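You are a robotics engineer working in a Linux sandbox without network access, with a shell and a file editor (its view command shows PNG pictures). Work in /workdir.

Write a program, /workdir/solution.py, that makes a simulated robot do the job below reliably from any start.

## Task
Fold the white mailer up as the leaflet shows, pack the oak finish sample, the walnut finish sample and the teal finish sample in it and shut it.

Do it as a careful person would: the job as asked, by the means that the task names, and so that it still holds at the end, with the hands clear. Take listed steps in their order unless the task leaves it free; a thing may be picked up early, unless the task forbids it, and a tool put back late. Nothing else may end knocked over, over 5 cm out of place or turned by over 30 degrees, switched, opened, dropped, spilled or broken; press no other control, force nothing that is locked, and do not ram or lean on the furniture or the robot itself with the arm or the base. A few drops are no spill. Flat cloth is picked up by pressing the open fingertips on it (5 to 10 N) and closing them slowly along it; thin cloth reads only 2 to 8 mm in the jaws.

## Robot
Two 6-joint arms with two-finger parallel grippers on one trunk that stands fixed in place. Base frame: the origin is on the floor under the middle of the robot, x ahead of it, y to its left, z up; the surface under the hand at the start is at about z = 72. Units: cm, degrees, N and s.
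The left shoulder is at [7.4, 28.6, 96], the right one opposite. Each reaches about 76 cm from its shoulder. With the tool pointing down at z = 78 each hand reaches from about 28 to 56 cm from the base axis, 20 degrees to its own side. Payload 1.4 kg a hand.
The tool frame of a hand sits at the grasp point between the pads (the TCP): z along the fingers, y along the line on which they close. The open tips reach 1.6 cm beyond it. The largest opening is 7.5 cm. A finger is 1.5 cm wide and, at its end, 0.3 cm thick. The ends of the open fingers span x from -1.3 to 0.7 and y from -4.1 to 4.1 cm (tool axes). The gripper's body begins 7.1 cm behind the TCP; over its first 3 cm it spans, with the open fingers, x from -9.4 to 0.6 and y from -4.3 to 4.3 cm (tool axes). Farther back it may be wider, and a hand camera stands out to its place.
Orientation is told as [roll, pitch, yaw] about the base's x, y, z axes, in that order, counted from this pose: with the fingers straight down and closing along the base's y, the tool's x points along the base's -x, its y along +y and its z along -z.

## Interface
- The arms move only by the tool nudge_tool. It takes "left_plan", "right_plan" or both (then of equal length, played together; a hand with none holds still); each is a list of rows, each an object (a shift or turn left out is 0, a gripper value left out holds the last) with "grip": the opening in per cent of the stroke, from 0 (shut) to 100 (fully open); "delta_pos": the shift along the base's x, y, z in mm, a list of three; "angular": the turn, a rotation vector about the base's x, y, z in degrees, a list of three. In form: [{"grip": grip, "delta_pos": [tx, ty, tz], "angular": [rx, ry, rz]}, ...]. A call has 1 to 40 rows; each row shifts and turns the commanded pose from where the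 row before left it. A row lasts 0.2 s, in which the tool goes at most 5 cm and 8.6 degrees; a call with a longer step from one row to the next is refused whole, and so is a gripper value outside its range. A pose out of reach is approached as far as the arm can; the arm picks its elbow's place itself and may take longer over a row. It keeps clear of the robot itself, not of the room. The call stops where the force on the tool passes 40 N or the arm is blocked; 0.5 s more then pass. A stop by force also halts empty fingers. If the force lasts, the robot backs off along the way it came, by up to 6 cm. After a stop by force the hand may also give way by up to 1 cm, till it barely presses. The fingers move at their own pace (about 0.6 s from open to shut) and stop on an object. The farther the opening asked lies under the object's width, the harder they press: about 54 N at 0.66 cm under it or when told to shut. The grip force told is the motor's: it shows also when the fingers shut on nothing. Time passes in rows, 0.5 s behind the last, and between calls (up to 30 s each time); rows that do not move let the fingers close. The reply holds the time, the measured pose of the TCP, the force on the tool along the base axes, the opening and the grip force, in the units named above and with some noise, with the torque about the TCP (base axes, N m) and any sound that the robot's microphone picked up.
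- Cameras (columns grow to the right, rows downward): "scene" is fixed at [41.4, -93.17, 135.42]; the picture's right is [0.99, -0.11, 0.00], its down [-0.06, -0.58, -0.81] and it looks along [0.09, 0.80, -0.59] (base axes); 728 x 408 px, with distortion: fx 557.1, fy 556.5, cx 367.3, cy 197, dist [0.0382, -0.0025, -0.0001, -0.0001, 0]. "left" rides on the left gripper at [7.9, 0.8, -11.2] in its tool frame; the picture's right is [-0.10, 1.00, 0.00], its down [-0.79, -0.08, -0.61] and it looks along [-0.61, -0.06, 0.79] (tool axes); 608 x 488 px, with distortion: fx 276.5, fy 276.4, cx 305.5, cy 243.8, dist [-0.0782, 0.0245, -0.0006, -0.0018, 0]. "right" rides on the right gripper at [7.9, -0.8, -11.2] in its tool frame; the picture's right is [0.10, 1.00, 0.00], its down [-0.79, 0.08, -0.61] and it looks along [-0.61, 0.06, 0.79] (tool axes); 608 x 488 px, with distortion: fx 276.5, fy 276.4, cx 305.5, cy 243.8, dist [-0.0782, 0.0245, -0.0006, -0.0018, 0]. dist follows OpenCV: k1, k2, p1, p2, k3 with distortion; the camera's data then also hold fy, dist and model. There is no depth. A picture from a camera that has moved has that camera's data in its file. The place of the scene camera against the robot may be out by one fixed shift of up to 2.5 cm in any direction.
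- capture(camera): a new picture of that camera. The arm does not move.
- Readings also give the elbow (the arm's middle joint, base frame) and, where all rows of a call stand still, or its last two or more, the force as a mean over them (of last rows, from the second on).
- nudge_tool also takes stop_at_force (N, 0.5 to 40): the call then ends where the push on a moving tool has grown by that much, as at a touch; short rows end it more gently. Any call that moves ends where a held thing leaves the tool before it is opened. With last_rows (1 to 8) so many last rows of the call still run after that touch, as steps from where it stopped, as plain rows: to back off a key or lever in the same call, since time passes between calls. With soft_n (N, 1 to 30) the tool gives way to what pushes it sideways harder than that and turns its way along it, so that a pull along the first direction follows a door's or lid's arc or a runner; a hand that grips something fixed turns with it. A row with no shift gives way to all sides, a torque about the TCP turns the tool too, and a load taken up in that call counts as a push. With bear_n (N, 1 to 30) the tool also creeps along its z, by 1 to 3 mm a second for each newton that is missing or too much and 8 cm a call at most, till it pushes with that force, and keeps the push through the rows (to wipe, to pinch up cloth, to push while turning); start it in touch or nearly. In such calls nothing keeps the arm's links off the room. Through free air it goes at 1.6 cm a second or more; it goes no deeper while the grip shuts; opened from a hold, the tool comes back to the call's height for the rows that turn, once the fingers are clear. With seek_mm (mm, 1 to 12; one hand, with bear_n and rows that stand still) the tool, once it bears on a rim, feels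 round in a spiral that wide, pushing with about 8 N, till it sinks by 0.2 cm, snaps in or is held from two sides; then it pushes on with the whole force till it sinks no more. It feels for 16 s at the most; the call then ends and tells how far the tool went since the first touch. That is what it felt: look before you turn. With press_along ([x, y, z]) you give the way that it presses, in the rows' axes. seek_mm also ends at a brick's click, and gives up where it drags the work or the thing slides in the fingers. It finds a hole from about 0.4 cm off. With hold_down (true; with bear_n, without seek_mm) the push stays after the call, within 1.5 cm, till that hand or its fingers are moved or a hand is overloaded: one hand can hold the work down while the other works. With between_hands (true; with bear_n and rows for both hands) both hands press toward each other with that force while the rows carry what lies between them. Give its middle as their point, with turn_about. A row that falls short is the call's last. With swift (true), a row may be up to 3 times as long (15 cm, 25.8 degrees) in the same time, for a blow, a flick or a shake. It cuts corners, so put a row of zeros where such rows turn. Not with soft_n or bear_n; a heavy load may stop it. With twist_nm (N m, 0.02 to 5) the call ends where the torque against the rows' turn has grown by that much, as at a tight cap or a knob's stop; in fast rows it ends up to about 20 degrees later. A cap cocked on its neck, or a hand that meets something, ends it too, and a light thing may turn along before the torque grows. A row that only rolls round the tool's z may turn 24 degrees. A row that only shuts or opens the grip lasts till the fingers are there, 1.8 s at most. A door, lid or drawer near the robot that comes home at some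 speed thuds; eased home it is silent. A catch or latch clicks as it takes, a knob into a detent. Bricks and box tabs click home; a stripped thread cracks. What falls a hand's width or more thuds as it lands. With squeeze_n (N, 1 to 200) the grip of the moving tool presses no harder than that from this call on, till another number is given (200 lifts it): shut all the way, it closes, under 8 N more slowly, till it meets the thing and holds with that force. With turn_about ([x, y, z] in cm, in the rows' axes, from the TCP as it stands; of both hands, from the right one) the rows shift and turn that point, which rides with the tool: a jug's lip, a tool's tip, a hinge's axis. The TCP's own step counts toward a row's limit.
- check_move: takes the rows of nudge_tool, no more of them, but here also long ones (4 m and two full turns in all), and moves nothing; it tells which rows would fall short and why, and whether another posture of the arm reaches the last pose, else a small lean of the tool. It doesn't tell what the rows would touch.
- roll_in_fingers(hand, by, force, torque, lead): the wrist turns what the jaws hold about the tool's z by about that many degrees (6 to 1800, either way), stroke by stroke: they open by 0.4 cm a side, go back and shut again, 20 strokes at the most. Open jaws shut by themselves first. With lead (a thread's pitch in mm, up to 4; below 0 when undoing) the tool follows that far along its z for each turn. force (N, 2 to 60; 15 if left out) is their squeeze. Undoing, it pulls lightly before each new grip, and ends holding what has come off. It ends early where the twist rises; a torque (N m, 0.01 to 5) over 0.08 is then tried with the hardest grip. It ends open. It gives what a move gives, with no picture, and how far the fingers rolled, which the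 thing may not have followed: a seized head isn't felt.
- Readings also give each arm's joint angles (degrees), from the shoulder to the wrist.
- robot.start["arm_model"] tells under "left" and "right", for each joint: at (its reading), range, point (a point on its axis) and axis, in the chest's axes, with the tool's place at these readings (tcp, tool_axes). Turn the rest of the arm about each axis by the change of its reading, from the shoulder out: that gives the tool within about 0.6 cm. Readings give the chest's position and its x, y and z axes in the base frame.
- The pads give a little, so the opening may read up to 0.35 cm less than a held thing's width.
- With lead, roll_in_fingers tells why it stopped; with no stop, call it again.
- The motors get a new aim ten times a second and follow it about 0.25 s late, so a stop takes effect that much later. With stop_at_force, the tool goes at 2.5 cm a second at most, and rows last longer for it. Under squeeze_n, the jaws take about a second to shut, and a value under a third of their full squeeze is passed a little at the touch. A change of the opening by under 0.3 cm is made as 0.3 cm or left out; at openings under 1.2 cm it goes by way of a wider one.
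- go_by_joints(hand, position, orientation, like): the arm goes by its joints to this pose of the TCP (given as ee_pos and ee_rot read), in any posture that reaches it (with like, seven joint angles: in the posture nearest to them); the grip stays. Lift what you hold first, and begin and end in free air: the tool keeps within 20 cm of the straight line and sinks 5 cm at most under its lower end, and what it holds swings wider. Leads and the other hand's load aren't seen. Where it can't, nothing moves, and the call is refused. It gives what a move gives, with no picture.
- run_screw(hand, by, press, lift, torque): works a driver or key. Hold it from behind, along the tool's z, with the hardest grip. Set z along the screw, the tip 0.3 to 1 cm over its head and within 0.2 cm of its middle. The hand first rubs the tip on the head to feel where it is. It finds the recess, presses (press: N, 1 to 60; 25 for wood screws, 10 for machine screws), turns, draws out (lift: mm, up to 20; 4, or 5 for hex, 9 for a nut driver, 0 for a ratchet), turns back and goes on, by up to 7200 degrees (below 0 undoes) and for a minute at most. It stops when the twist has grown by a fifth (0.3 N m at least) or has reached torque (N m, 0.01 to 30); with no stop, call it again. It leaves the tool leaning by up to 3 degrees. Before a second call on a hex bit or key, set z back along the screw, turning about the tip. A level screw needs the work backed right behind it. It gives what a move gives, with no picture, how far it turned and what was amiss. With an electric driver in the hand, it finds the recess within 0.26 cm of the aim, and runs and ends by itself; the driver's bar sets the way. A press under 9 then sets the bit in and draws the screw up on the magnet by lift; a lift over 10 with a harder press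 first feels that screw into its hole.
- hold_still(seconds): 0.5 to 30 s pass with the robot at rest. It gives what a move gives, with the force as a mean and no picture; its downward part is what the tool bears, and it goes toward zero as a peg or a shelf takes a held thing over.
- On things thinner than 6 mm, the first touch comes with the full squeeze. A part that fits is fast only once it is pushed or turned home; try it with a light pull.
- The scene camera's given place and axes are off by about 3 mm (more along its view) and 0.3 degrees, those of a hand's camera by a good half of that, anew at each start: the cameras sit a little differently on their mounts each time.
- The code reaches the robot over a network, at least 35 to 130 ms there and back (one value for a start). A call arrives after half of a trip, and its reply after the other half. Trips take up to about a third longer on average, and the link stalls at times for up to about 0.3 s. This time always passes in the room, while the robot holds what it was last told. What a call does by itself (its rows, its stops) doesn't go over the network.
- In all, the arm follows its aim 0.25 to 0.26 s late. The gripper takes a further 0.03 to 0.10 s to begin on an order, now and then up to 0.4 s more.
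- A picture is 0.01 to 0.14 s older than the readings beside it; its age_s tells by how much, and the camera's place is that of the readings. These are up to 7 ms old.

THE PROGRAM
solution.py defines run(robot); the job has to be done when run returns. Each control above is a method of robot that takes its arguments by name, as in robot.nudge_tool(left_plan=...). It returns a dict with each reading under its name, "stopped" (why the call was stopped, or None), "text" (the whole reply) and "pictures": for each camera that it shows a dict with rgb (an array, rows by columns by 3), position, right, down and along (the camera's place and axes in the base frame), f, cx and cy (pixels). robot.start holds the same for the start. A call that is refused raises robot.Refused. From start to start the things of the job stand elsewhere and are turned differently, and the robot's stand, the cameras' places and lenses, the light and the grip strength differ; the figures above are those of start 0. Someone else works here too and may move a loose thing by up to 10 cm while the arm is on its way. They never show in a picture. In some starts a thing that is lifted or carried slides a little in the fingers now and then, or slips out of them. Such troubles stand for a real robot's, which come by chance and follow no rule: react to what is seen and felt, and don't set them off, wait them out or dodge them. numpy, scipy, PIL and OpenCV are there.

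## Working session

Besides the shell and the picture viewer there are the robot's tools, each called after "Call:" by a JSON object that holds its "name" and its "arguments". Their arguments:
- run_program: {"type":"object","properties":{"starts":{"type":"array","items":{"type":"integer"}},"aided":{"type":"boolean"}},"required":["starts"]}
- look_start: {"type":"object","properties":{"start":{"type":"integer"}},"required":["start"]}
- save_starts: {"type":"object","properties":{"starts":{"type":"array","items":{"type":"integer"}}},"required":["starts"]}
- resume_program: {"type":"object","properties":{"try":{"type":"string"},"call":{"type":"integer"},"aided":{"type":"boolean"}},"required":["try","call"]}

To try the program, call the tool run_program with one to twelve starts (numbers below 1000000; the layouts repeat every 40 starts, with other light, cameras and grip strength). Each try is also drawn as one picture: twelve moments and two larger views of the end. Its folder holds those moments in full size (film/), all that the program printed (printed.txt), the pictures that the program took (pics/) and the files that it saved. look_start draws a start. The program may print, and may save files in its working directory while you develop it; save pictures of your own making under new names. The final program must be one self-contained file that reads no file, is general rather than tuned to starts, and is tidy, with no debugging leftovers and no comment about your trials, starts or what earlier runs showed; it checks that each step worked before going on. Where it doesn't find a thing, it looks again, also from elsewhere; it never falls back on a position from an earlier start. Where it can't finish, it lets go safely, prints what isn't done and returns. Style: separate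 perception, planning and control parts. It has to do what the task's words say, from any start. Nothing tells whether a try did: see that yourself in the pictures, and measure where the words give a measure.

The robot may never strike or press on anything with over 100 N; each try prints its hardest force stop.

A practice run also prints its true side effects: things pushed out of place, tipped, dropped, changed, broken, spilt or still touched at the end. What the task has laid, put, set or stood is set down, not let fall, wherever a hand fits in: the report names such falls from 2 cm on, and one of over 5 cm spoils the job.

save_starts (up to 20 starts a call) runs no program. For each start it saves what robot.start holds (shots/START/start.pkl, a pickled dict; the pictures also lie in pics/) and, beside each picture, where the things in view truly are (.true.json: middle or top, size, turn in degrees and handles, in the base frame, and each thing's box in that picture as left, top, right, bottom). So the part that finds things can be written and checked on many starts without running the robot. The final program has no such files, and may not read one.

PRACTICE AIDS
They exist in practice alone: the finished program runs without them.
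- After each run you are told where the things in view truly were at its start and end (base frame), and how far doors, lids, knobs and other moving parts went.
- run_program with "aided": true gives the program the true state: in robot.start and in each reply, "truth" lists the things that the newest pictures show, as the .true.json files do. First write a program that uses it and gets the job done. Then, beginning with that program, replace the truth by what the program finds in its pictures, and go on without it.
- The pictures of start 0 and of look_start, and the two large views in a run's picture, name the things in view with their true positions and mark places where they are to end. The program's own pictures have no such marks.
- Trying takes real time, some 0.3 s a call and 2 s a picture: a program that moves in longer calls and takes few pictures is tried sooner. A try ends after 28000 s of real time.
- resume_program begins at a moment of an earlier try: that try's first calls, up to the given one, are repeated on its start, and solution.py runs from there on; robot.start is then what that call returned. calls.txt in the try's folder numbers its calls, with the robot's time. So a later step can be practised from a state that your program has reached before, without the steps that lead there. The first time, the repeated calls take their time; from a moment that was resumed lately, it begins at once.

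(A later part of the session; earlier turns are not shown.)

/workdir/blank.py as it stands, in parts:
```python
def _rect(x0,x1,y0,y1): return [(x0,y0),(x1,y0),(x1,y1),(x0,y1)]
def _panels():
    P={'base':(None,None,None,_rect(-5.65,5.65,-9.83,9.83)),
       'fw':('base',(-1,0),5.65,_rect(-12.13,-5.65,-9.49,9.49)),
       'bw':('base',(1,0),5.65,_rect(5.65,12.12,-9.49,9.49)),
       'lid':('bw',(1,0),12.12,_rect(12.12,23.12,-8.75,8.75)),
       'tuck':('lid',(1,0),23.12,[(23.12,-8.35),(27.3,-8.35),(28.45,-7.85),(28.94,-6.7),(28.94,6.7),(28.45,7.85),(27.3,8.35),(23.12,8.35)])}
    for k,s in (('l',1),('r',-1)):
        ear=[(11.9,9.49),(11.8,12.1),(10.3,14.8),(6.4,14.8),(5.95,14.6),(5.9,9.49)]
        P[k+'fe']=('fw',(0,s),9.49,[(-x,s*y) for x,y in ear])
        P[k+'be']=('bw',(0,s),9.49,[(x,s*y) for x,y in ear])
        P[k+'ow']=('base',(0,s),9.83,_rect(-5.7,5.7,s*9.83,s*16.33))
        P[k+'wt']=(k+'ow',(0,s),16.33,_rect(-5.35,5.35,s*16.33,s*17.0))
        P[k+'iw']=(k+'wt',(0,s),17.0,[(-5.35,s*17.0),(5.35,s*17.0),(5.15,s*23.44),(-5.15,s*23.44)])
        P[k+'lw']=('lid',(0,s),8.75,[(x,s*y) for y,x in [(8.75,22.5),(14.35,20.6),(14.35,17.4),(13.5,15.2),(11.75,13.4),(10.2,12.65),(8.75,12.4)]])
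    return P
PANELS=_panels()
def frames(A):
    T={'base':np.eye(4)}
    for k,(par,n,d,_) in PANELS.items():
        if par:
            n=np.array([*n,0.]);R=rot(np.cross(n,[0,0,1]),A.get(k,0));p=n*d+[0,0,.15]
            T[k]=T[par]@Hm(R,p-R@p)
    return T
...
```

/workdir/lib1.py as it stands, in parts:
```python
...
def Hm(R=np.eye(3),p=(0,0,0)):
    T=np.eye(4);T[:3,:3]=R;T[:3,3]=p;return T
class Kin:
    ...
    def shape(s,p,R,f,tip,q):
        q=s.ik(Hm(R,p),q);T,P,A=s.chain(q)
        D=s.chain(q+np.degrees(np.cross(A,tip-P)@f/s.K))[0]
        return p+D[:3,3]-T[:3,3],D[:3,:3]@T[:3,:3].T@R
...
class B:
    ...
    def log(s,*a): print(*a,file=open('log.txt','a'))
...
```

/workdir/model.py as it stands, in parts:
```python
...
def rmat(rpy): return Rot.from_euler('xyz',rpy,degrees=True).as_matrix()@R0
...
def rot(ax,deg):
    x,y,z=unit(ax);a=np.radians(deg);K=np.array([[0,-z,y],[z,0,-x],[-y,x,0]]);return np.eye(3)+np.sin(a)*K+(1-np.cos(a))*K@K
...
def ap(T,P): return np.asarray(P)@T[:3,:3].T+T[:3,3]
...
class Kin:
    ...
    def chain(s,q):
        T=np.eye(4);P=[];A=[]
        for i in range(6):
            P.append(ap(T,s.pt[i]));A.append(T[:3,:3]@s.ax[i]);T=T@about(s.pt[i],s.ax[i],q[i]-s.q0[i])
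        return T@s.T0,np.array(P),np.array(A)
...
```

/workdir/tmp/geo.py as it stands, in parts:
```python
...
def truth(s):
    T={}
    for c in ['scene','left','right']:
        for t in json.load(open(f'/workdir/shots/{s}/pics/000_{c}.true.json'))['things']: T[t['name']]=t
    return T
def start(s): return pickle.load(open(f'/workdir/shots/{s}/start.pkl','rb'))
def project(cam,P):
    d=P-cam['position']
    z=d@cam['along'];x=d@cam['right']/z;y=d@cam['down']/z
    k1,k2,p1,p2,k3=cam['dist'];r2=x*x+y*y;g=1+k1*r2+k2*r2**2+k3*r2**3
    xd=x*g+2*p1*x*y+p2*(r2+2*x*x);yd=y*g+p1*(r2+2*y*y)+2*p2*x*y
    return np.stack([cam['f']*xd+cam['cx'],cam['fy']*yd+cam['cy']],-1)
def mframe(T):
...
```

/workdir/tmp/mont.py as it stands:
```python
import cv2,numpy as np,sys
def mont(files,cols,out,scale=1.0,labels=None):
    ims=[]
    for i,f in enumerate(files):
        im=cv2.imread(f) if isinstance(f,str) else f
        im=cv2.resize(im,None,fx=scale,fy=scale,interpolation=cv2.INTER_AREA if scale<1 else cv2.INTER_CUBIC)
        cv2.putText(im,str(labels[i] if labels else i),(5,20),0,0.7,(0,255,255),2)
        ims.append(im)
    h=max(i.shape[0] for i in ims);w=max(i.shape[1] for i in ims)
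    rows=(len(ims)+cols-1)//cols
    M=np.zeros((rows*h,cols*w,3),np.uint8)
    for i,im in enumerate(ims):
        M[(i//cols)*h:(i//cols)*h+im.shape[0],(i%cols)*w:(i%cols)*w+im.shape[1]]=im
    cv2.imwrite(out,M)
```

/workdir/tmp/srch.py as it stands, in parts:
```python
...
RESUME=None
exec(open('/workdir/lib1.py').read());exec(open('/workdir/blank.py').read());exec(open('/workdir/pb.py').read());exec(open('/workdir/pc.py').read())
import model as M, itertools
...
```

View /workdir/tmp/z.png

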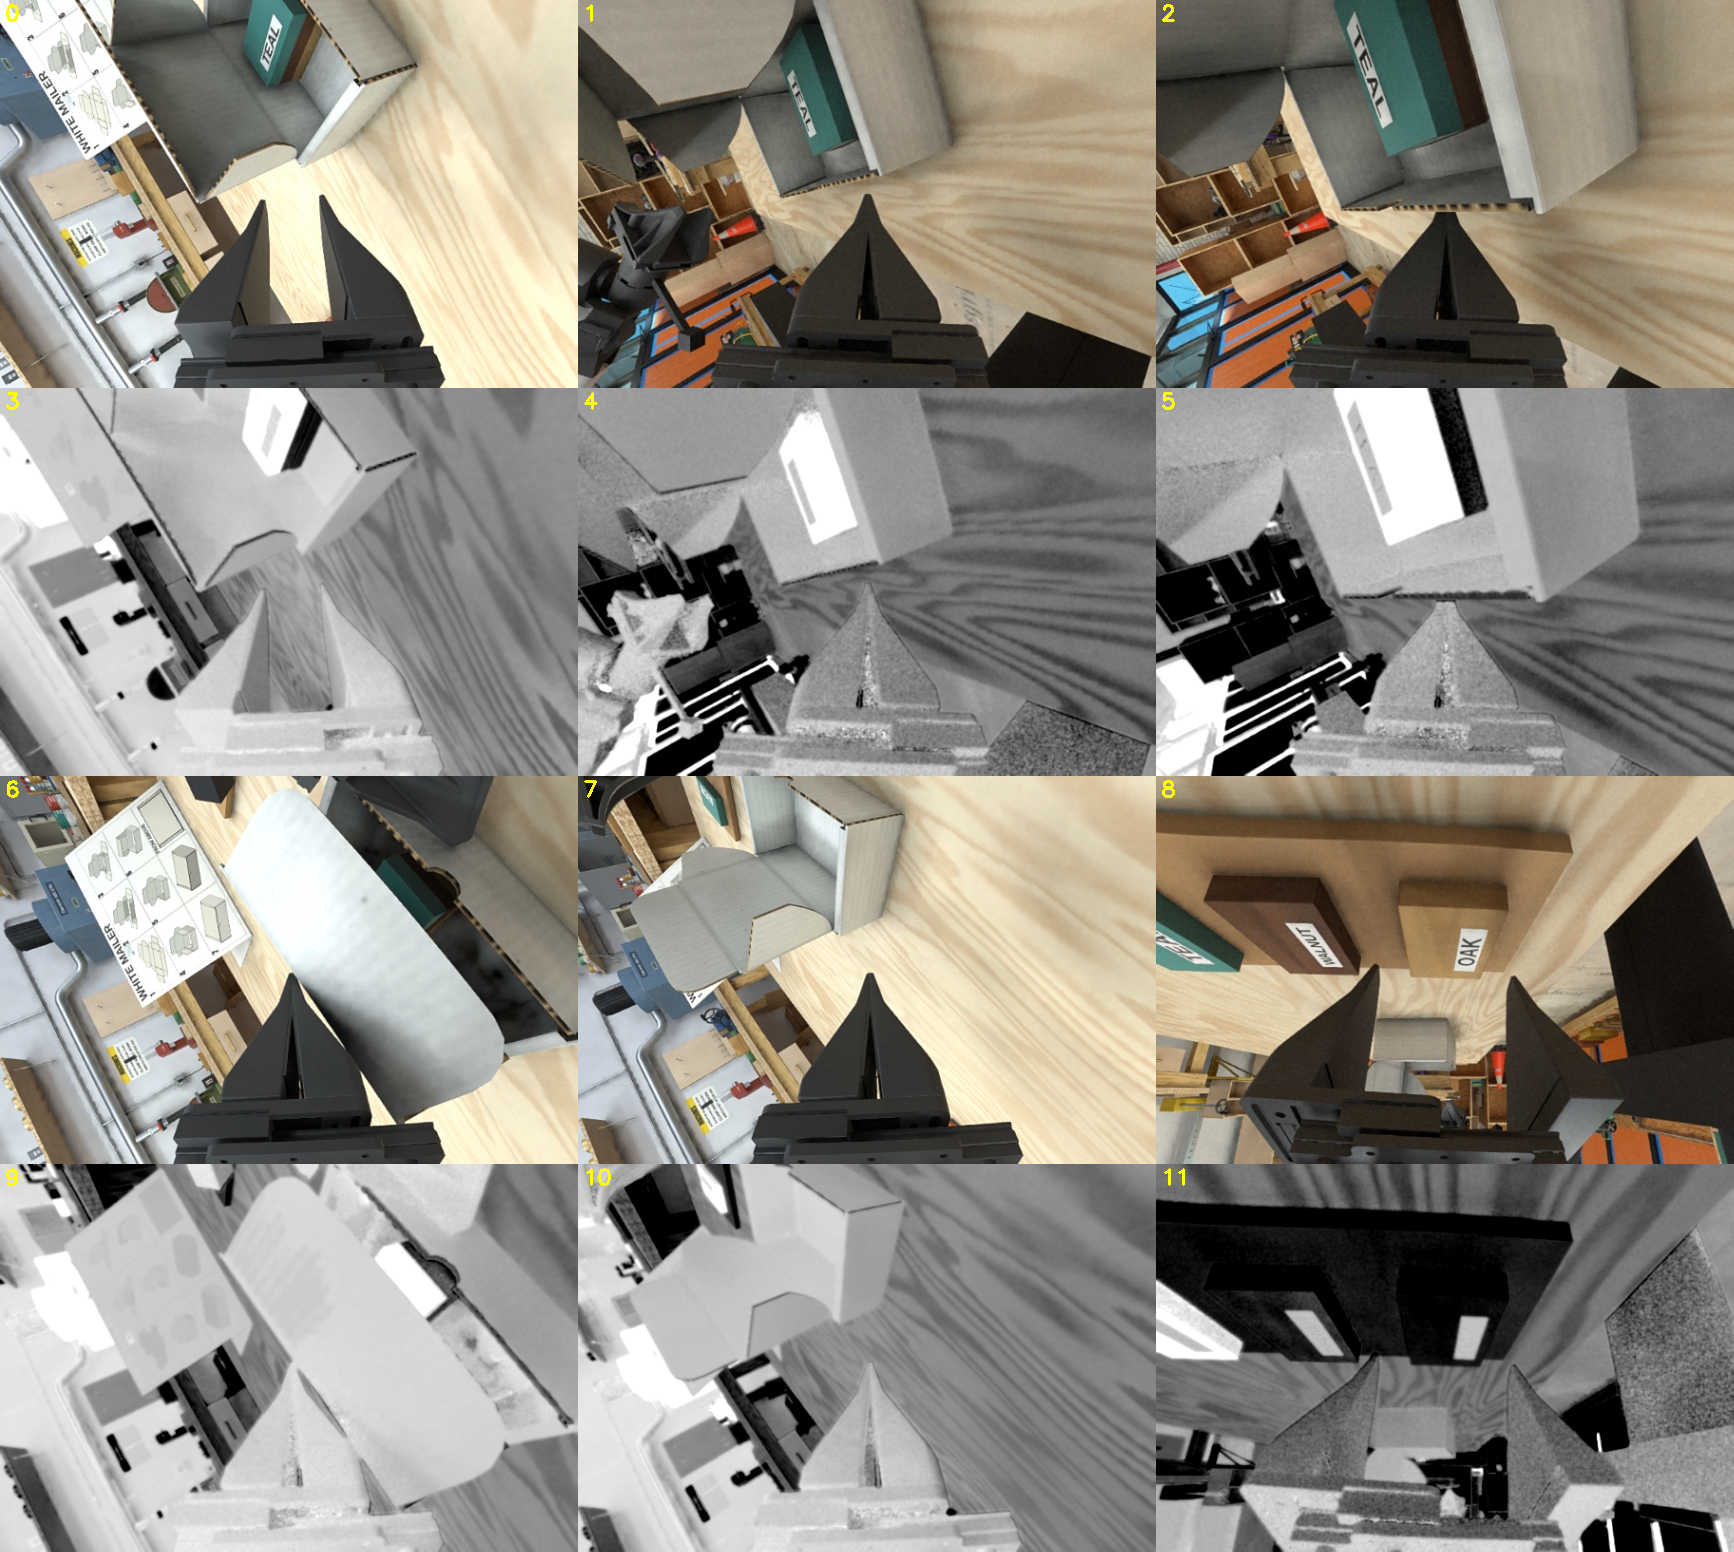

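```bash
mkdir -p /workdir/src; cd /workdir; cat > tmp/v0.py <<'E'
import numpy as np,cv2,pickle,glob,sys
from scipy.spatial.transform import Rotation as Rot
sys.path.insert(0,'/workdir');sys.path.insert(0,'/workdir/tmp')
from model import rot,unit,H as Hm,ap,rmat
exec(open('/workdir/blank.py').read())
def planes(poly):
    P=np.array(poly,float);c=P.mean(0);E=np.roll(P,-1,0)-P;N=np.c_[E[:,1],-E[:,0]];N/=np.linalg.norm(N,axis=1)[:,None];N*=np.sign(((P-c)*N).sum(1))[:,None]
    return np.vstack([[0,0,1,.3],[0,0,-1,0],np.c_[N,0*N[:,0],(N*P).sum(1)]])
PL={k:planes(v[3]) for k,v in PANELS.items()}
def samples(k,step=0.6):
    P=np.array(PANELS[k][3],float);out=[]
    for i,(a,b) in enumerate(zip(P,np.roll(P,-1,0))):
        L=np.linalg.norm(b-a);n=int((L-0.4)/step)
        for t in (np.arange(n)+.5)/n if n else []: out.append([*(a+(b-a)*(0.2+t*(L-.4))/L),*PL[k][2+i,:2]])
    return np.array(out)
SM={k:samples(k) for k in PANELS}
class View:
    def __init__(s,p):
        s.K=np.array([[p['f'],0,p['cx']],[0,p['fy'],p['cy']],[0,0,1]]);s.rgb=cv2.undistort(p['rgb'],s.K,np.array(p['dist'],float))
        s.T=Hm(Rot.from_matrix(np.c_[p['right'],p['down'],p['along']]).as_matrix(),p['position'])
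        f=np.log(cv2.GaussianBlur(s.rgb.astype(np.float32),(0,0),0.6)+8);s.u=f[...,2]-f[...,0];s.v=f[...,1]
    def px(s,P): return P[:,:2]/P[:,2:]*np.diag(s.K)[:2]+s.K[:2,2]
    def rays(s,p): return np.c_[(p-s.K[:2,2])/np.diag(s.K)[:2],np.ones(len(p))]
def cast(F,D):
    best=np.full(len(D),np.inf);face=np.full(len(D),-1);who=face.copy()
    for j,(k,T) in enumerate(F.items()):
        N=PL[k][:,:3]@T[:3,:3].T;d=PL[k][:,3]+N@T[:3,3];den=D@N.T;t=d/np.where(abs(den)<1e-9,1e-9,den)
        tin=np.where(den<0,t,-np.inf);i=tin.argmax(1);t0=tin.max(1);ok=(t0<np.where(den>=0,t,np.inf).min(1))&(t0>0)&(t0<best)
        best[ok]=t0[ok];face[ok]=i[ok];who[ok]=j
    return best,who,face
def edges(V,F):
    out=[]
    for j,(k,T) in enumerate(F.items()):
        z=0.3 if -T[:3,2]@T[:3,3]>0.15 else 0;S=SM[k];out.append(np.c_[S[:,:2],np.full(len(S),z),S[:,2:],np.full(len(S),j)])
    S=np.vstack(out);Ts=np.array(list(F.values()))[S[:,5].astype(int)]
    P=np.einsum('nij,nj->ni',Ts[:,:3,:3],S[:,:3])+Ts[:,:3,3];N=np.einsum('nij,nj->ni',Ts[:,:3,:2],S[:,3:5]);E=np.cross(Ts[:,:3,2],N)
    ok=P[:,2]>3;S,P,N,E=S[ok],P[ok],N[ok],E[ok]
    p=V.px(P);t=V.px(P+.01*E)-p;t/=np.linalg.norm(t,axis=1)[:,None];n=np.c_[t[:,1],-t[:,0]];n*=np.sign(((V.px(P+.01*N)-p)*n).sum(1))[:,None]
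    d,who,face=cast(F,V.rays(p-2.5*n));d1,w1,f1=cast(F,V.rays(p+1.5*n));d2,w2,f2=cast(F,V.rays(p+4*n))
    vis=(who==S[:,5])&(face<2)&(p>4).all(1)&(p<np.array(V.u.shape[::-1])-5).all(1)
    ok=vis&((f1<0)|(f1>1))&(f2<0)
    return S[ok],p[ok],n[ok]
def prof(img,p,n,R):
    s=np.arange(-R,R+1.);t=np.c_[-n[:,1],n[:,0]];o=0
    for k in (-1.5,0,1.5):
        q=(p+k*t)[:,None]+s[None,:,None]*n[:,None];o=o+cv2.remap(img,q.astype(np.float32),None,cv2.INTER_LINEAR,borderMode=cv2.BORDER_REPLICATE)/3
    return o
def measure(V,p,n,R):
    u=prof(V.u,p,n,R+4);v=prof(V.v,p,n,R+4);g=(u[:,2:-4]+u[:,1:-5]*.5-u[:,4:-2]-u[:,5:-1]*.5)/1.5
    dark=np.minimum(v[:,:-6],v[:,6:])<V.dk
    w=np.clip((u[:,:-6]-V.uw-0.06)/0.12,0,1)*~dark*np.exp(-.5*(np.arange(-R-1,R+2)/(R*.8))**2)
    i=(g*w)[:,1:-1].argmax(1)+1;k=np.arange(len(p));a,b,c=g[k,i-1],g[k,i],g[k,i+1]
    return i-R-1+np.clip(.5*(a-c)/np.minimum(a-2*b+c,-1e-6),-1,1),((g*w)[k,i]>0.05)&~dark[:,R+1]
def exp6(x): return Hm(Rot.from_rotvec(x[3:],degrees=True).as_matrix(),x[:3])
def camfit(V,Tc,Tb,A,sched=(30,20,12,8,5,4,3,3)):
    G=frames(A);x=np.zeros(6);V.dk=np.percentile(V.v,90)-1.25;b=V.v>V.dk+.5;V.uw=np.percentile(V.u[b],30)
    for R in sched:
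        C=np.linalg.inv(Tc)@Tb;F={k:C@T for k,T in G.items()};S,p,n=edges(V,F)
        if len(S)<20: return None
        r,ok=measure(V,p,n,R);Ts=np.array(list(F.values()))[S[:,5].astype(int)];P=np.einsum('nij,nj->ni',Ts[:,:3,:3],S[:,:3])+Ts[:,:3,3]
        J=np.array([((V.px(ap(np.linalg.inv(exp6(e*.01)),P))-p)*n).sum(1)/.01 for e in np.eye(6)]).T
        d=np.zeros(6)
        for c in np.geomspace(R,max(R/6,.6),6):
            w=ok/(1+((r-J@d)/c)**2)**2;Hs=J.T@(J*w[:,None])/c**2+np.diag(1/np.array([1,1,1,3,3,3.])**2);d=np.linalg.solve(Hs,J.T@(w*r)/c**2)
        Tc=Tc@exp6(d)
    return Tc,S,p,n,r-J@d,ok,Hs
def draw(V,p,n,r,ok,z=2):
    im=cv2.resize(V.rgb[:,:,::-1],None,fx=z,fy=z,interpolation=cv2.INTER_CUBIC)
    for a,e,o in zip(p,r,ok): cv2.circle(im,tuple(np.round(((a+.5)*z-.5)*8).astype(int)),10,(0,200,0) if o and abs(e)<1 else (0,0,255) if o else (255,0,0),-1,cv2.LINE_AA,3)
    return im
def boxT(T):
    from geo import mframe
    c,a=mframe(T);return Hm(rot([0,0,1],np.degrees(a)+90),[*c,72])
E
cat > tmp/c1.py <<'E'
from v0 import *
from geo import truth
from mont import mont
D={};ims=[];res=[]
for s in (28,12,21,37):
    L=pickle.load(open(f'/workdir/runs/070_start{s}/log.pkl','rb'));Tb=boxT(truth(s));D[s]=[]
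    for i,(c,last,r) in enumerate(L):
        if c=='scene': continue
        V=View(r['pictures'][c]);o=camfit(V,V.T,Tb,{})
        if o is None: continue
        Tc,S,p,n,e,ok,Hs=o;good=(ok&(abs(e)<1)).sum()
        D[s].append(dict(h=c,i=i,Tr=V.T,Tc=Tc,q=np.delete(r[c+'_joint angles'],2) if c+'_joint angles' in r else None,H=Hs,good=good,n=ok.sum(),tool=Hm(rmat(r[c+'_ee_rot']),r[c+'_ee_pos'])))
        if s==28 and i in(5,12,35,44): ims.append(draw(V,p,n,e,ok)[:700])
        if good>0.6*ok.sum(): res.append(np.c_[S,e][ok&(abs(e)<2.5)])
    print(s,[f"{d['good']}/{d['n']}" for d in D[s]])
pickle.dump((D,np.vstack(res)),open('/workdir/tmp/cal.pkl','wb'));mont(ims,2,'/workdir/tmp/z.png',0.75)
E
cd tmp; time python c1.py | tr -d "',"
```

```text
Traceback (most recent call last):
  File "/workdir/tmp/c1.py", line 12, in <module>
    D[s].append(dict(h=c,i=i,Tr=V.T,Tc=Tc,q=np.delete(r[c+'_joint angles'],2) if c+'_joint angles' in r else None,H=Hs,good=good,n=ok.sum(),tool=Hm(rmat(r[c+'_ee_rot']),r[c+'_ee_pos'])))
                                                                                                                                                         ~^^^^^^^^^^^^^
KeyError: 'left_ee_rot'

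real	0m0.522s
user	0m0.598s
sys	0m0.094s
```

View /workdir/tmp/z.png

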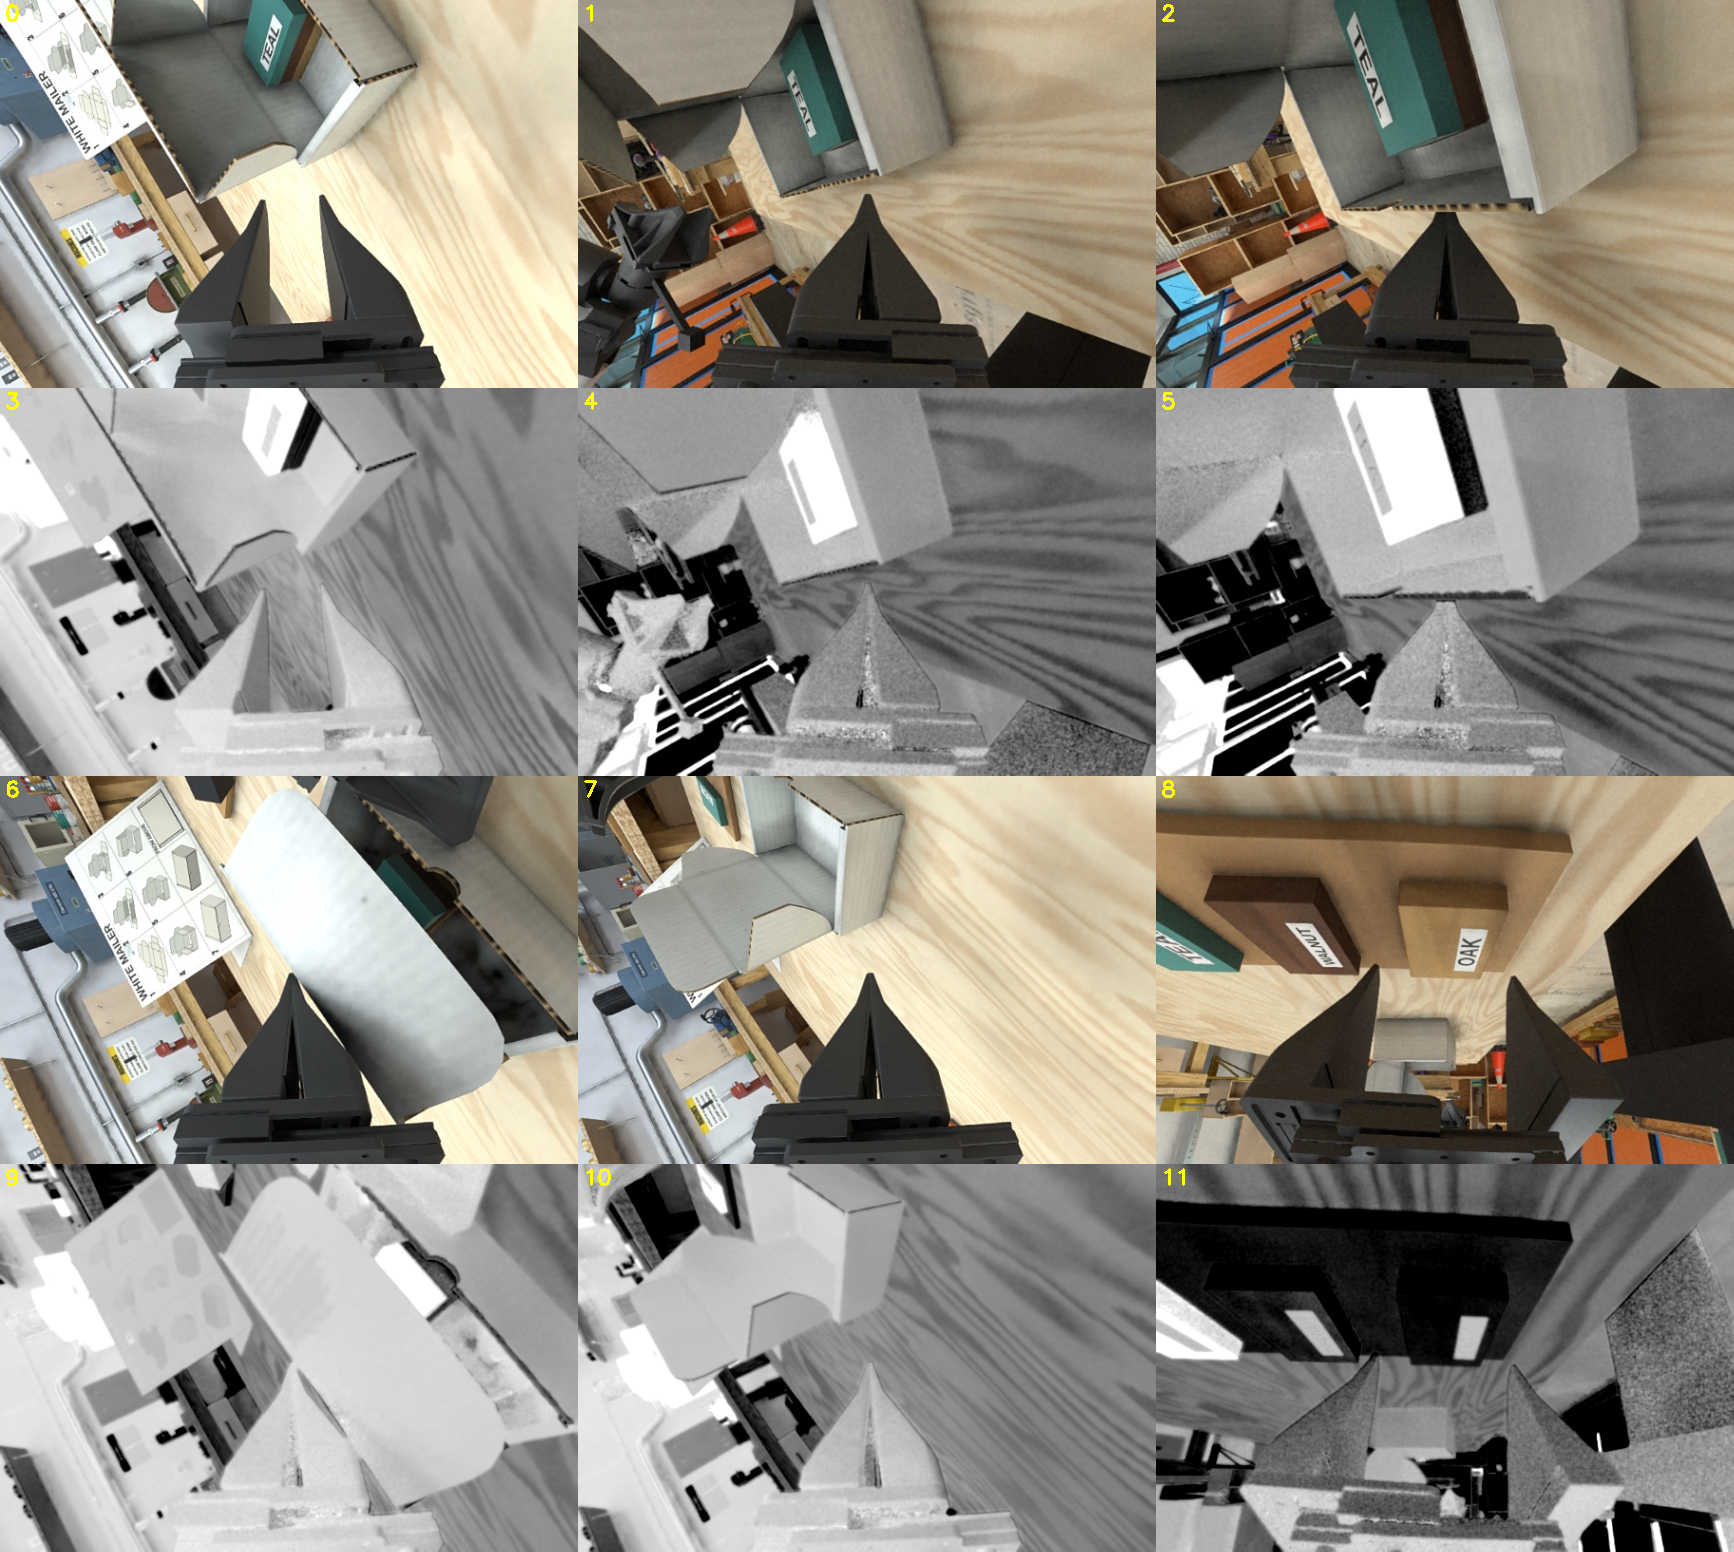

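```bash
cd /workdir/tmp; rm z.png; sed -i "s/q=np.delete(r\[c+'_joint angles'\],2) if c+'_joint angles' in r else None/q=np.delete(last[c+'_joint angles'],2)/; s/rmat(r\[c+'_ee_rot'\]),r\[c+'_ee_pos'\]/rmat(last[c+'_ee_rot']),last[c+'_ee_pos']/" c1.py; time python c1.py | tr -d "',"; python - <<'E'
import pickle,numpy as np
from scipy.spatial.transform import Rotation as Rot
L=pickle.load(open('/workdir/runs/070_start28/log.pkl','rb'));print({k:v for k,v in L[5][2].items() if k not in('pictures','truth')});print({k:v for k,v in L[5][2]['pictures']['left'].items() if k!='rgb'})
D,_=pickle.load(open('cal.pkl','rb'))
for s in D:
  for h in('left','right'):
    M=[np.linalg.inv(d['tool'])@d['Tr'] for d in D[s] if d['h']==h];x=np.array([np.r_[m[:3,3],Rot.from_matrix(m[:3,:3]).as_rotvec(degrees=True)] for m in M]);print(s,h,np.round(np.median(x,0),2),np.round(x.std(0),2))
E
```

```text
28 [141/173 107/121 96/111 138/155 103/124 78/90 143/159 109/130 133/146 116/132 164/184 118/138 100/108 99/111 109/118 0/0 69/85 93/115 108/115 73/76 113/120 118/140 71/81 137/156 110/131 0/0 161/185 140/156 93/108 123/130 172/191 100/115 113/125 104/140 132/157 96/107 150/182 101/115 115/137 114/140 153/170 131/147 130/143 184/206 105/115 98/124 95/113 153/172 161/180 148/172 162/197 156/176 153/164 137/167 144/161 174/190 136/152 143/151]
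12 [181/193 132/142 166/196 182/201 102/120 34/37 161/176 138/163 161/166 141/162 160/171 99/102 123/143 0/0 110/118 69/76 73/103 126/138 107/117 12/12 109/116 114/125 64/70 126/139 112/121 114/119 165/198 152/172 101/114 117/127 175/193 118/132 139/156 144/161 145/163 137/154 156/179 123/143 132/147 166/191 175/187 161/183 182/202 143/159 116/135 106/115 158/174 150/164 137/144 112/131 143/167 168/195 166/177 156/185 160/182 166/172 136/163 180/191]
21 [167/185 116/121 121/146 161/179 124/151 99/117 138/153 128/140 126/148 148/158 158/172 91/115 128/143 5/10 132/149 65/70 81/105 120/138 106/116 39/39 146/174 151/176 57/60 155/192 153/178 127/150 155/174 140/166 99/103 160/186 157/174 135/151 107/126 117/122 148/161 134/148 178/195 119/138 137/152 145/156 128/144 128/143 159/174 144/152 97/111 95/104 97/123 121/134 124/126 115/127 117/125 139/178 129/149 148/165 149/174 152/153 147/174 124/127]
37 [156/186 121/131 103/123 143/160 90/113 93/107 140/155 127/138 115/135 112/130 100/122 84/96 129/144 119/125 142/175 118/148 111/141 78/84 129/139 123/145 140/175 146/166 87/117 125/154 123/149 157/174 144/165 135/157 116/128 146/175 131/148 99/120 100/110 84/96 99/115 97/112 124/141 91/103 83/100 110/125 116/127 95/108 119/132 144/159 83/94 101/119 77/90 115/139 123/127 137/161 128/154 115/146 115/129 123/151 114/146 5/8 121/149 111/118]
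{'stopped': None, 'text': 'taken', 'taken': ''}
{'position': array([38.89, 17.75, 95.62]), 'right': array([ 0.5633,  0.8168, -0.1243]), 'down': array([ 0.7524, -0.445 ,  0.4857]), 'along': array([ 0.3414, -0.3671, -0.8653]), 'f': 276.5, 'cx': 305.5, 'cy': 243.8, 'fy': 276.4, 'dist': array([-0.0782,  0.0245, -0.0006, -0.0018,  0.    ]), 'model': 'radial', 'age_s': 0.099}
28 left [  7.85   0.72 -11.16 -28.43 -31.35  91.84] [0.06 0.04 0.03 0.05 0.04 0.03]
28 right [  7.89  -0.78 -11.27 -30.58 -27.75  81.16] [0.02 0.02 0.02 0.04 0.04 0.03]
12 left [  7.93   0.7  -11.16 -28.49 -31.39  91.71] [0.05 0.08 0.04 0.07 0.07 0.04]
12 right [  7.9   -0.76 -11.27 -30.53 -27.72  81.04] [0.02 0.03 0.02 0.04 0.07 0.04]
21 left [  7.93   0.7  -11.16 -28.42 -31.42  91.72] [0.07 0.07 0.03 0.06 0.07 0.04]
21 right [  7.91  -0.77 -11.27 -30.51 -27.71  81.1 ] [0.02 0.02 0.02 0.07 0.08 0.04]
37 left [  7.93   0.75 -11.18 -28.48 -31.37  91.81] [0.03 0.06 0.03 0.04 0.05 0.04]
37 right [  7.91  -0.77 -11.26 -30.6  -27.76  81.09] [0.02 0.02 0.01 0.06 0.05 0.03]
real	0m23.201s
user	0m23.407s
sys	0m0.559s
```

View /workdir/tmp/z.png

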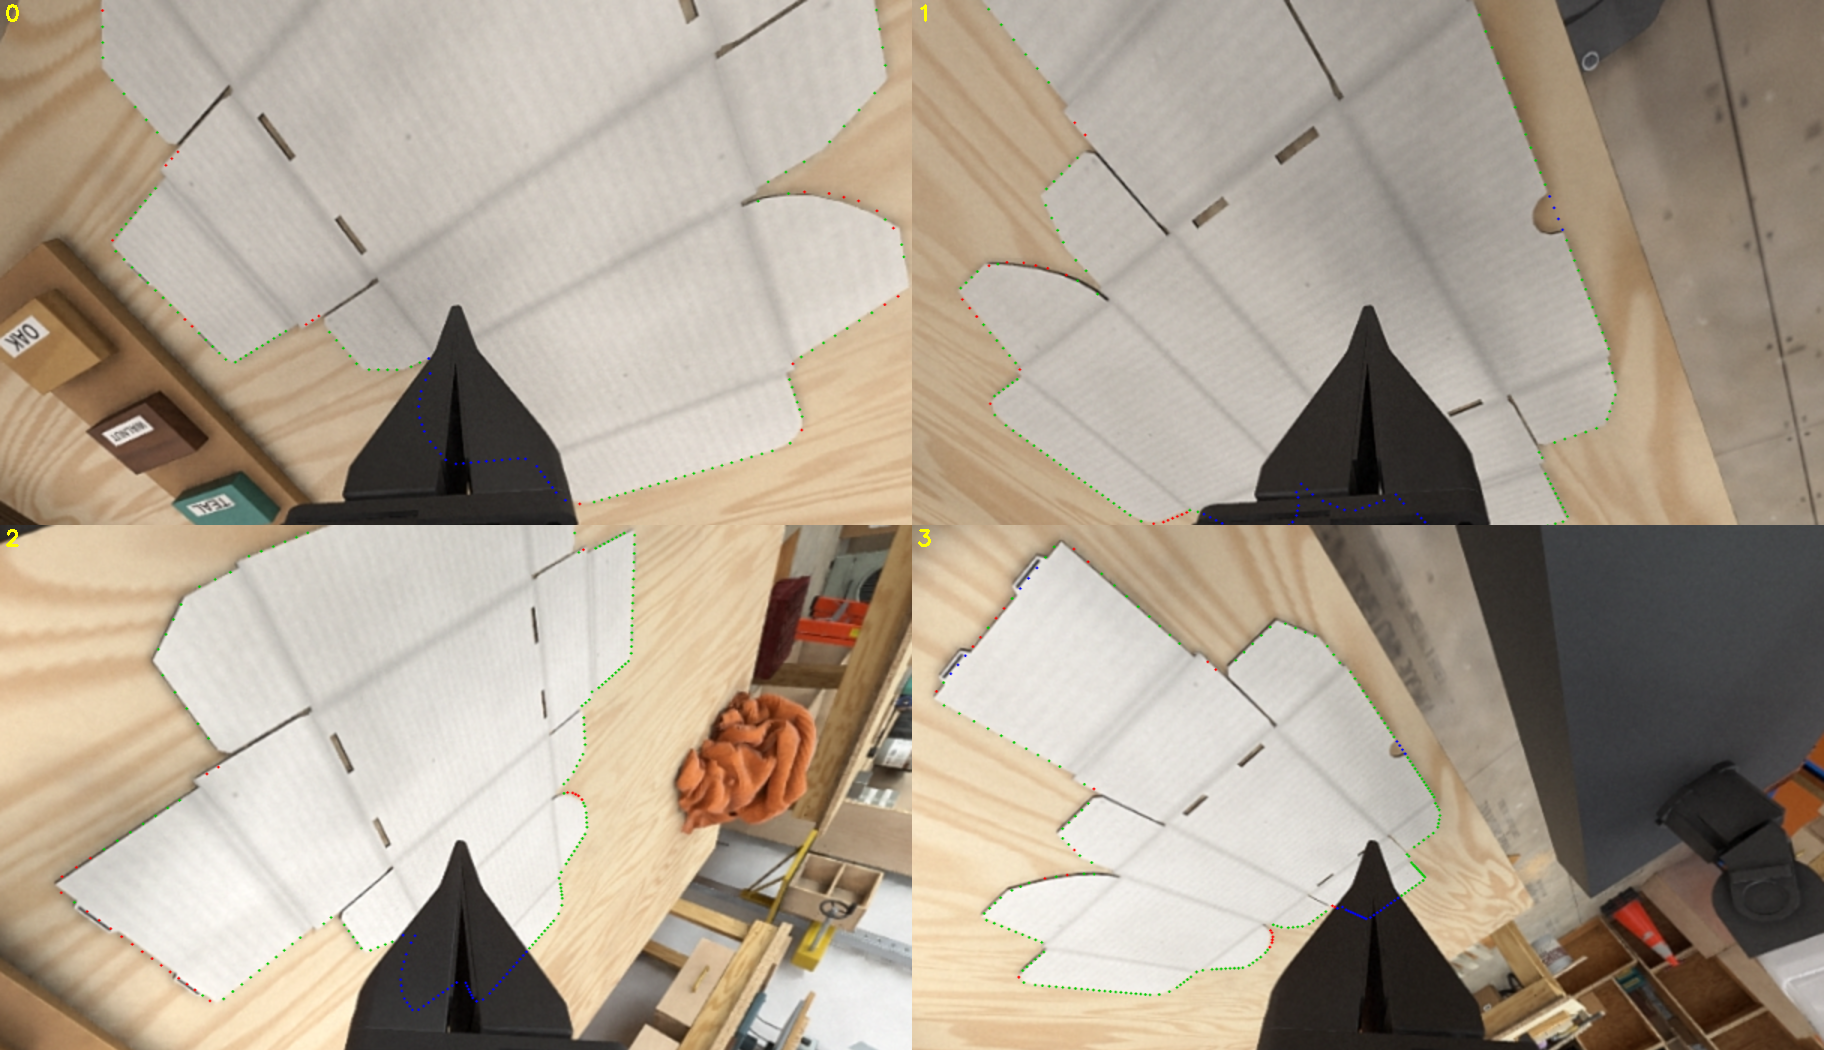

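```bash
cd /workdir/tmp; cat > c2.py <<'E'
from v0 import *
from geo import truth
D,res=pickle.load(open('cal.pkl','rb'))
k=30;xs=np.arange(-13.5,30,1/k);ys=np.arange(0,25,1/k);X,Y=np.meshgrid(xs,ys);acc=0;W=0
for s in D:
    L=pickle.load(open(f'/workdir/runs/070_start{s}/log.pkl','rb'));Tb=boxT(truth(s))
    for d in D[s]:
        if d['good']<110: continue
        V=View(L[d['i']][2]['pictures'][d['h']]);C=np.linalg.inv(d['Tc'])@Tb;dk=np.percentile(V.v,90)-1.25
        m=cv2.erode((V.v>dk).astype(np.uint8) | ~cv2.morphologyEx((V.v<=dk).astype(np.uint8),cv2.MORPH_OPEN,np.ones((7,7)))&1,np.ones((9,9)))
        for sg in (1,-1):
            P=ap(C,np.c_[X.ravel(),sg*Y.ravel(),np.full(X.size,.3)]);q=V.px(P).astype(np.float32).reshape(*X.shape,2)
            w=cv2.remap(m.astype(np.float32),q,None,1)*((abs(C[:3,2]@C[:3,3])/np.linalg.norm(P,axis=1)**2*20)**4*(P[:,2]>3)).reshape(X.shape)
            acc=acc+w[...,None]*cv2.remap(V.rgb,q,None,1);W=W+w
im=np.ascontiguousarray((acc/np.maximum(W,1e-9)[...,None]).astype(np.uint8)[:,:,::-1])
u=np.log(im[...,0]+8.)-np.log(im[...,2]+8.);th=(np.percentile(u,15)+np.percentile(u,85))/2
c=max(cv2.findContours((u>th).astype(np.uint8),cv2.RETR_EXTERNAL,cv2.CHAIN_APPROX_NONE)[0],key=len)
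print([(round(float(xs[p[0]]),2),round(float(ys[p[1]]),2)) for p in cv2.approxPolyDP(c,1.8,True)[:,0]])
for n,v in PANELS.items(): cv2.polylines(im,[np.round((np.array(v[3])-[xs[0],0])*k).astype(np.int32)],True,(0,0,255),1)
cv2.imwrite('z.png',im)
E
python c2.py
```

```text
[(-12.1, 1.37), (-12.07, 9.5), (-11.87, 9.8), (-11.63, 12.4), (-10.3, 14.73), (-6.37, 14.77), (-5.93, 14.4), (-5.83, 14.43), (-5.77, 16.33), (-5.4, 16.57), (-5.33, 16.87), (-5.07, 23.13), (-4.97, 23.33), (-4.1, 23.37), (-3.87, 23.6), (-3.57, 23.67), (-2.07, 23.63), (-1.63, 23.33), (1.57, 23.33), (1.83, 23.4), (2.1, 23.63), (3.8, 23.63), (4.2, 23.33), (5.0, 23.3), (5.1, 23.17), (5.37, 16.6), (5.7, 16.43), (5.77, 16.3), (5.83, 14.47), (5.97, 14.43), (6.4, 14.77), (10.1, 14.8), (10.37, 14.7), (11.7, 12.33), (11.9, 9.9), (12.27, 9.33), (12.37, 9.33), (12.87, 10.67), (13.47, 11.53), (14.4, 12.5), (15.33, 13.27), (16.77, 14.23), (17.33, 14.37), (20.27, 14.37), (20.53, 14.13), (22.23, 9.37), (22.5, 8.93), (23.0, 8.83), (23.17, 8.47), (23.4, 8.33), (26.77, 8.33), (27.57, 8.13), (28.17, 7.77), (28.6, 7.23), (28.8, 6.83), (28.97, 6.0), (29.0, 0.0), (-11.03, 0.0), (-11.17, 0.57), (-11.57, 0.97), (-12.0, 1.1)]
```

View /workdir/tmp/z.png

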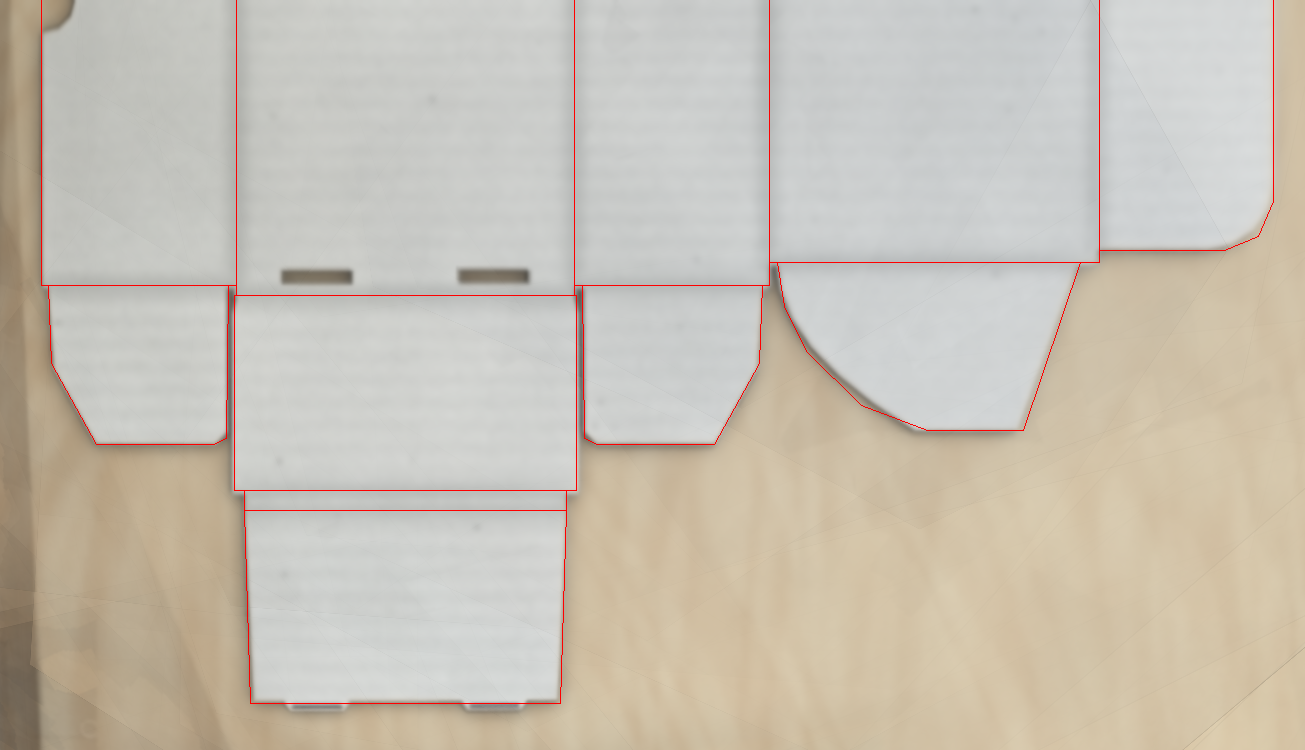

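```bash
cd /workdir; python - <<'E'
s=open('blank.py').read()
s=s.replace("(27.3,-8.35),(28.45,-7.85),(28.94,-6.7),(28.94,6.7),(28.45,7.85),(27.3,8.35)","(26.9,-8.35),(28.15,-7.8),(28.75,-7),(28.97,-6.1),(28.97,6.1),(28.75,7),(28.15,7.8),(26.9,8.35)")
s=s.replace("_rect(-5.7,5.7,s*9.83","_rect(-5.79,5.79,s*9.83").replace("(5.15,s*23.44),(-5.15,s*23.44)","(5.08,s*23.36),(-5.08,s*23.36)")
s=s.replace("[(8.75,22.5),(14.35,20.6),(14.35,17.4),(13.5,15.2),(11.75,13.4),(10.2,12.65),(8.75,12.4)]","[(8.75,22.48),(14.37,20.45),(14.37,17.05),(13.27,15.33),(12.1,14.0),(10.55,12.82),(8.75,12.42)]")
s=s.replace("(11.9,9.49),(11.8,12.1),(10.3,14.8)","(11.87,9.49),(11.7,12.3),(10.28,14.8)")
open('blank.py','w').write(s)
E
cd tmp; python c1.py >/dev/null; cat > c3.py <<'E'
from v0 import *
import model as M
from geo import start
D,_=pickle.load(open('cal.pkl','rb'))
def grav(K,q):
    T,P,A=K.chain(q)
    C=[(1,1.3,(P[1]+P[2])/2),(2,0.85,(P[2]+P[3])/2),(3,0.46,(P[3]+P[4])/2),(4,0.36,(P[4]+P[5])/2),(5,0.55,ap(T,[-3,0,-10]))]
    return np.array([sum(np.cross(c-P[i],[0,0,-9.81*m])@A[i] for j,m,c in C if j>=i)/100 for i in range(6)])
def log6(T): return np.r_[T[:3,3],Rot.from_matrix(T[:3,:3]).as_rotvec(degrees=True)]
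out=[]
for s in D:
    am=start(s)['arm_model']
    for h in ('left','right'):
        K=M.Kin(h,am);prev=None
        for d in D[s]:
            if d['h']!=h: continue
            dq=d['q']-prev if prev is not None else 0*d['q'];prev=d['q']
            if d['good']<70 or d['good']<.75*d['n']: continue
            T,P,A=K.chain(d['q']);R=d['Tr'][:3,:3];J=np.vstack([R.T@np.cross(A,d['Tr'][:3,3]-P).T*np.pi/180,R.T@A.T])
            e=log6(np.linalg.inv(d['Tr'])@d['Tc']);out.append(dict(s=s,h=h,q=d['q'],J=J,e=e,tau=grav(K,d['q']),H=d['H'],dq=dq,Tr=d['Tr'],tool=d['tool'],fk=log6(np.linalg.inv(d['tool'])@T)))
pickle.dump(out,open('cal2.pkl','wb'))
W,Hh=300,200;im=np.full((Hh*4,W*6,3),255,np.uint8);col={28:(255,0,0),12:(0,150,0),21:(0,0,255),37:(0,0,0)}
for r,h in enumerate(('left','right')):
    O=[o for o in out if o['h']==h];X=np.array([o['tau'] for o in O]);Q=np.array([o['q'] for o in O]);Yy=np.array([np.linalg.solve(o['J'],o['e']) for o in O])
    print(h,np.round(X.min(0),2),np.round(X.max(0),2),'fk',np.round(np.std([o['fk'] for o in O],0),2))
    for rr,XX in enumerate((X,Q)):
      for i in range(6):
        y0=(2*r+rr)*Hh;cv2.rectangle(im,(i*W,y0),(i*W+W,y0+Hh),0);cv2.line(im,(i*W,y0+100),(i*W+W,y0+100),(200,200,200))
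        for o,x,y in zip(O,XX[:,i],Yy[:,i]): cv2.circle(im,(int(i*W+10+280*(x-XX[:,i].min())/(np.ptp(XX[:,i])+1e-6)),int(y0+100-np.clip(y,-5,5)*20)),2,col[o['s']],-1)
cv2.imwrite('z.png',im)
E
python c3.py
```

```text
left [ 0.    2.28  3.2  -0.25 -0.34 -0.04] [ 0.   10.59  4.98  1.01  0.22  0.05] fk [0.02 0.02 0.02 0.05 0.06 0.04]
right [ 0.    5.47  2.67  0.09 -0.28 -0.06] [ 0.   11.3   5.05  1.05  0.36  0.04] fk [0.03 0.03 0.02 0.05 0.05 0.05]
```

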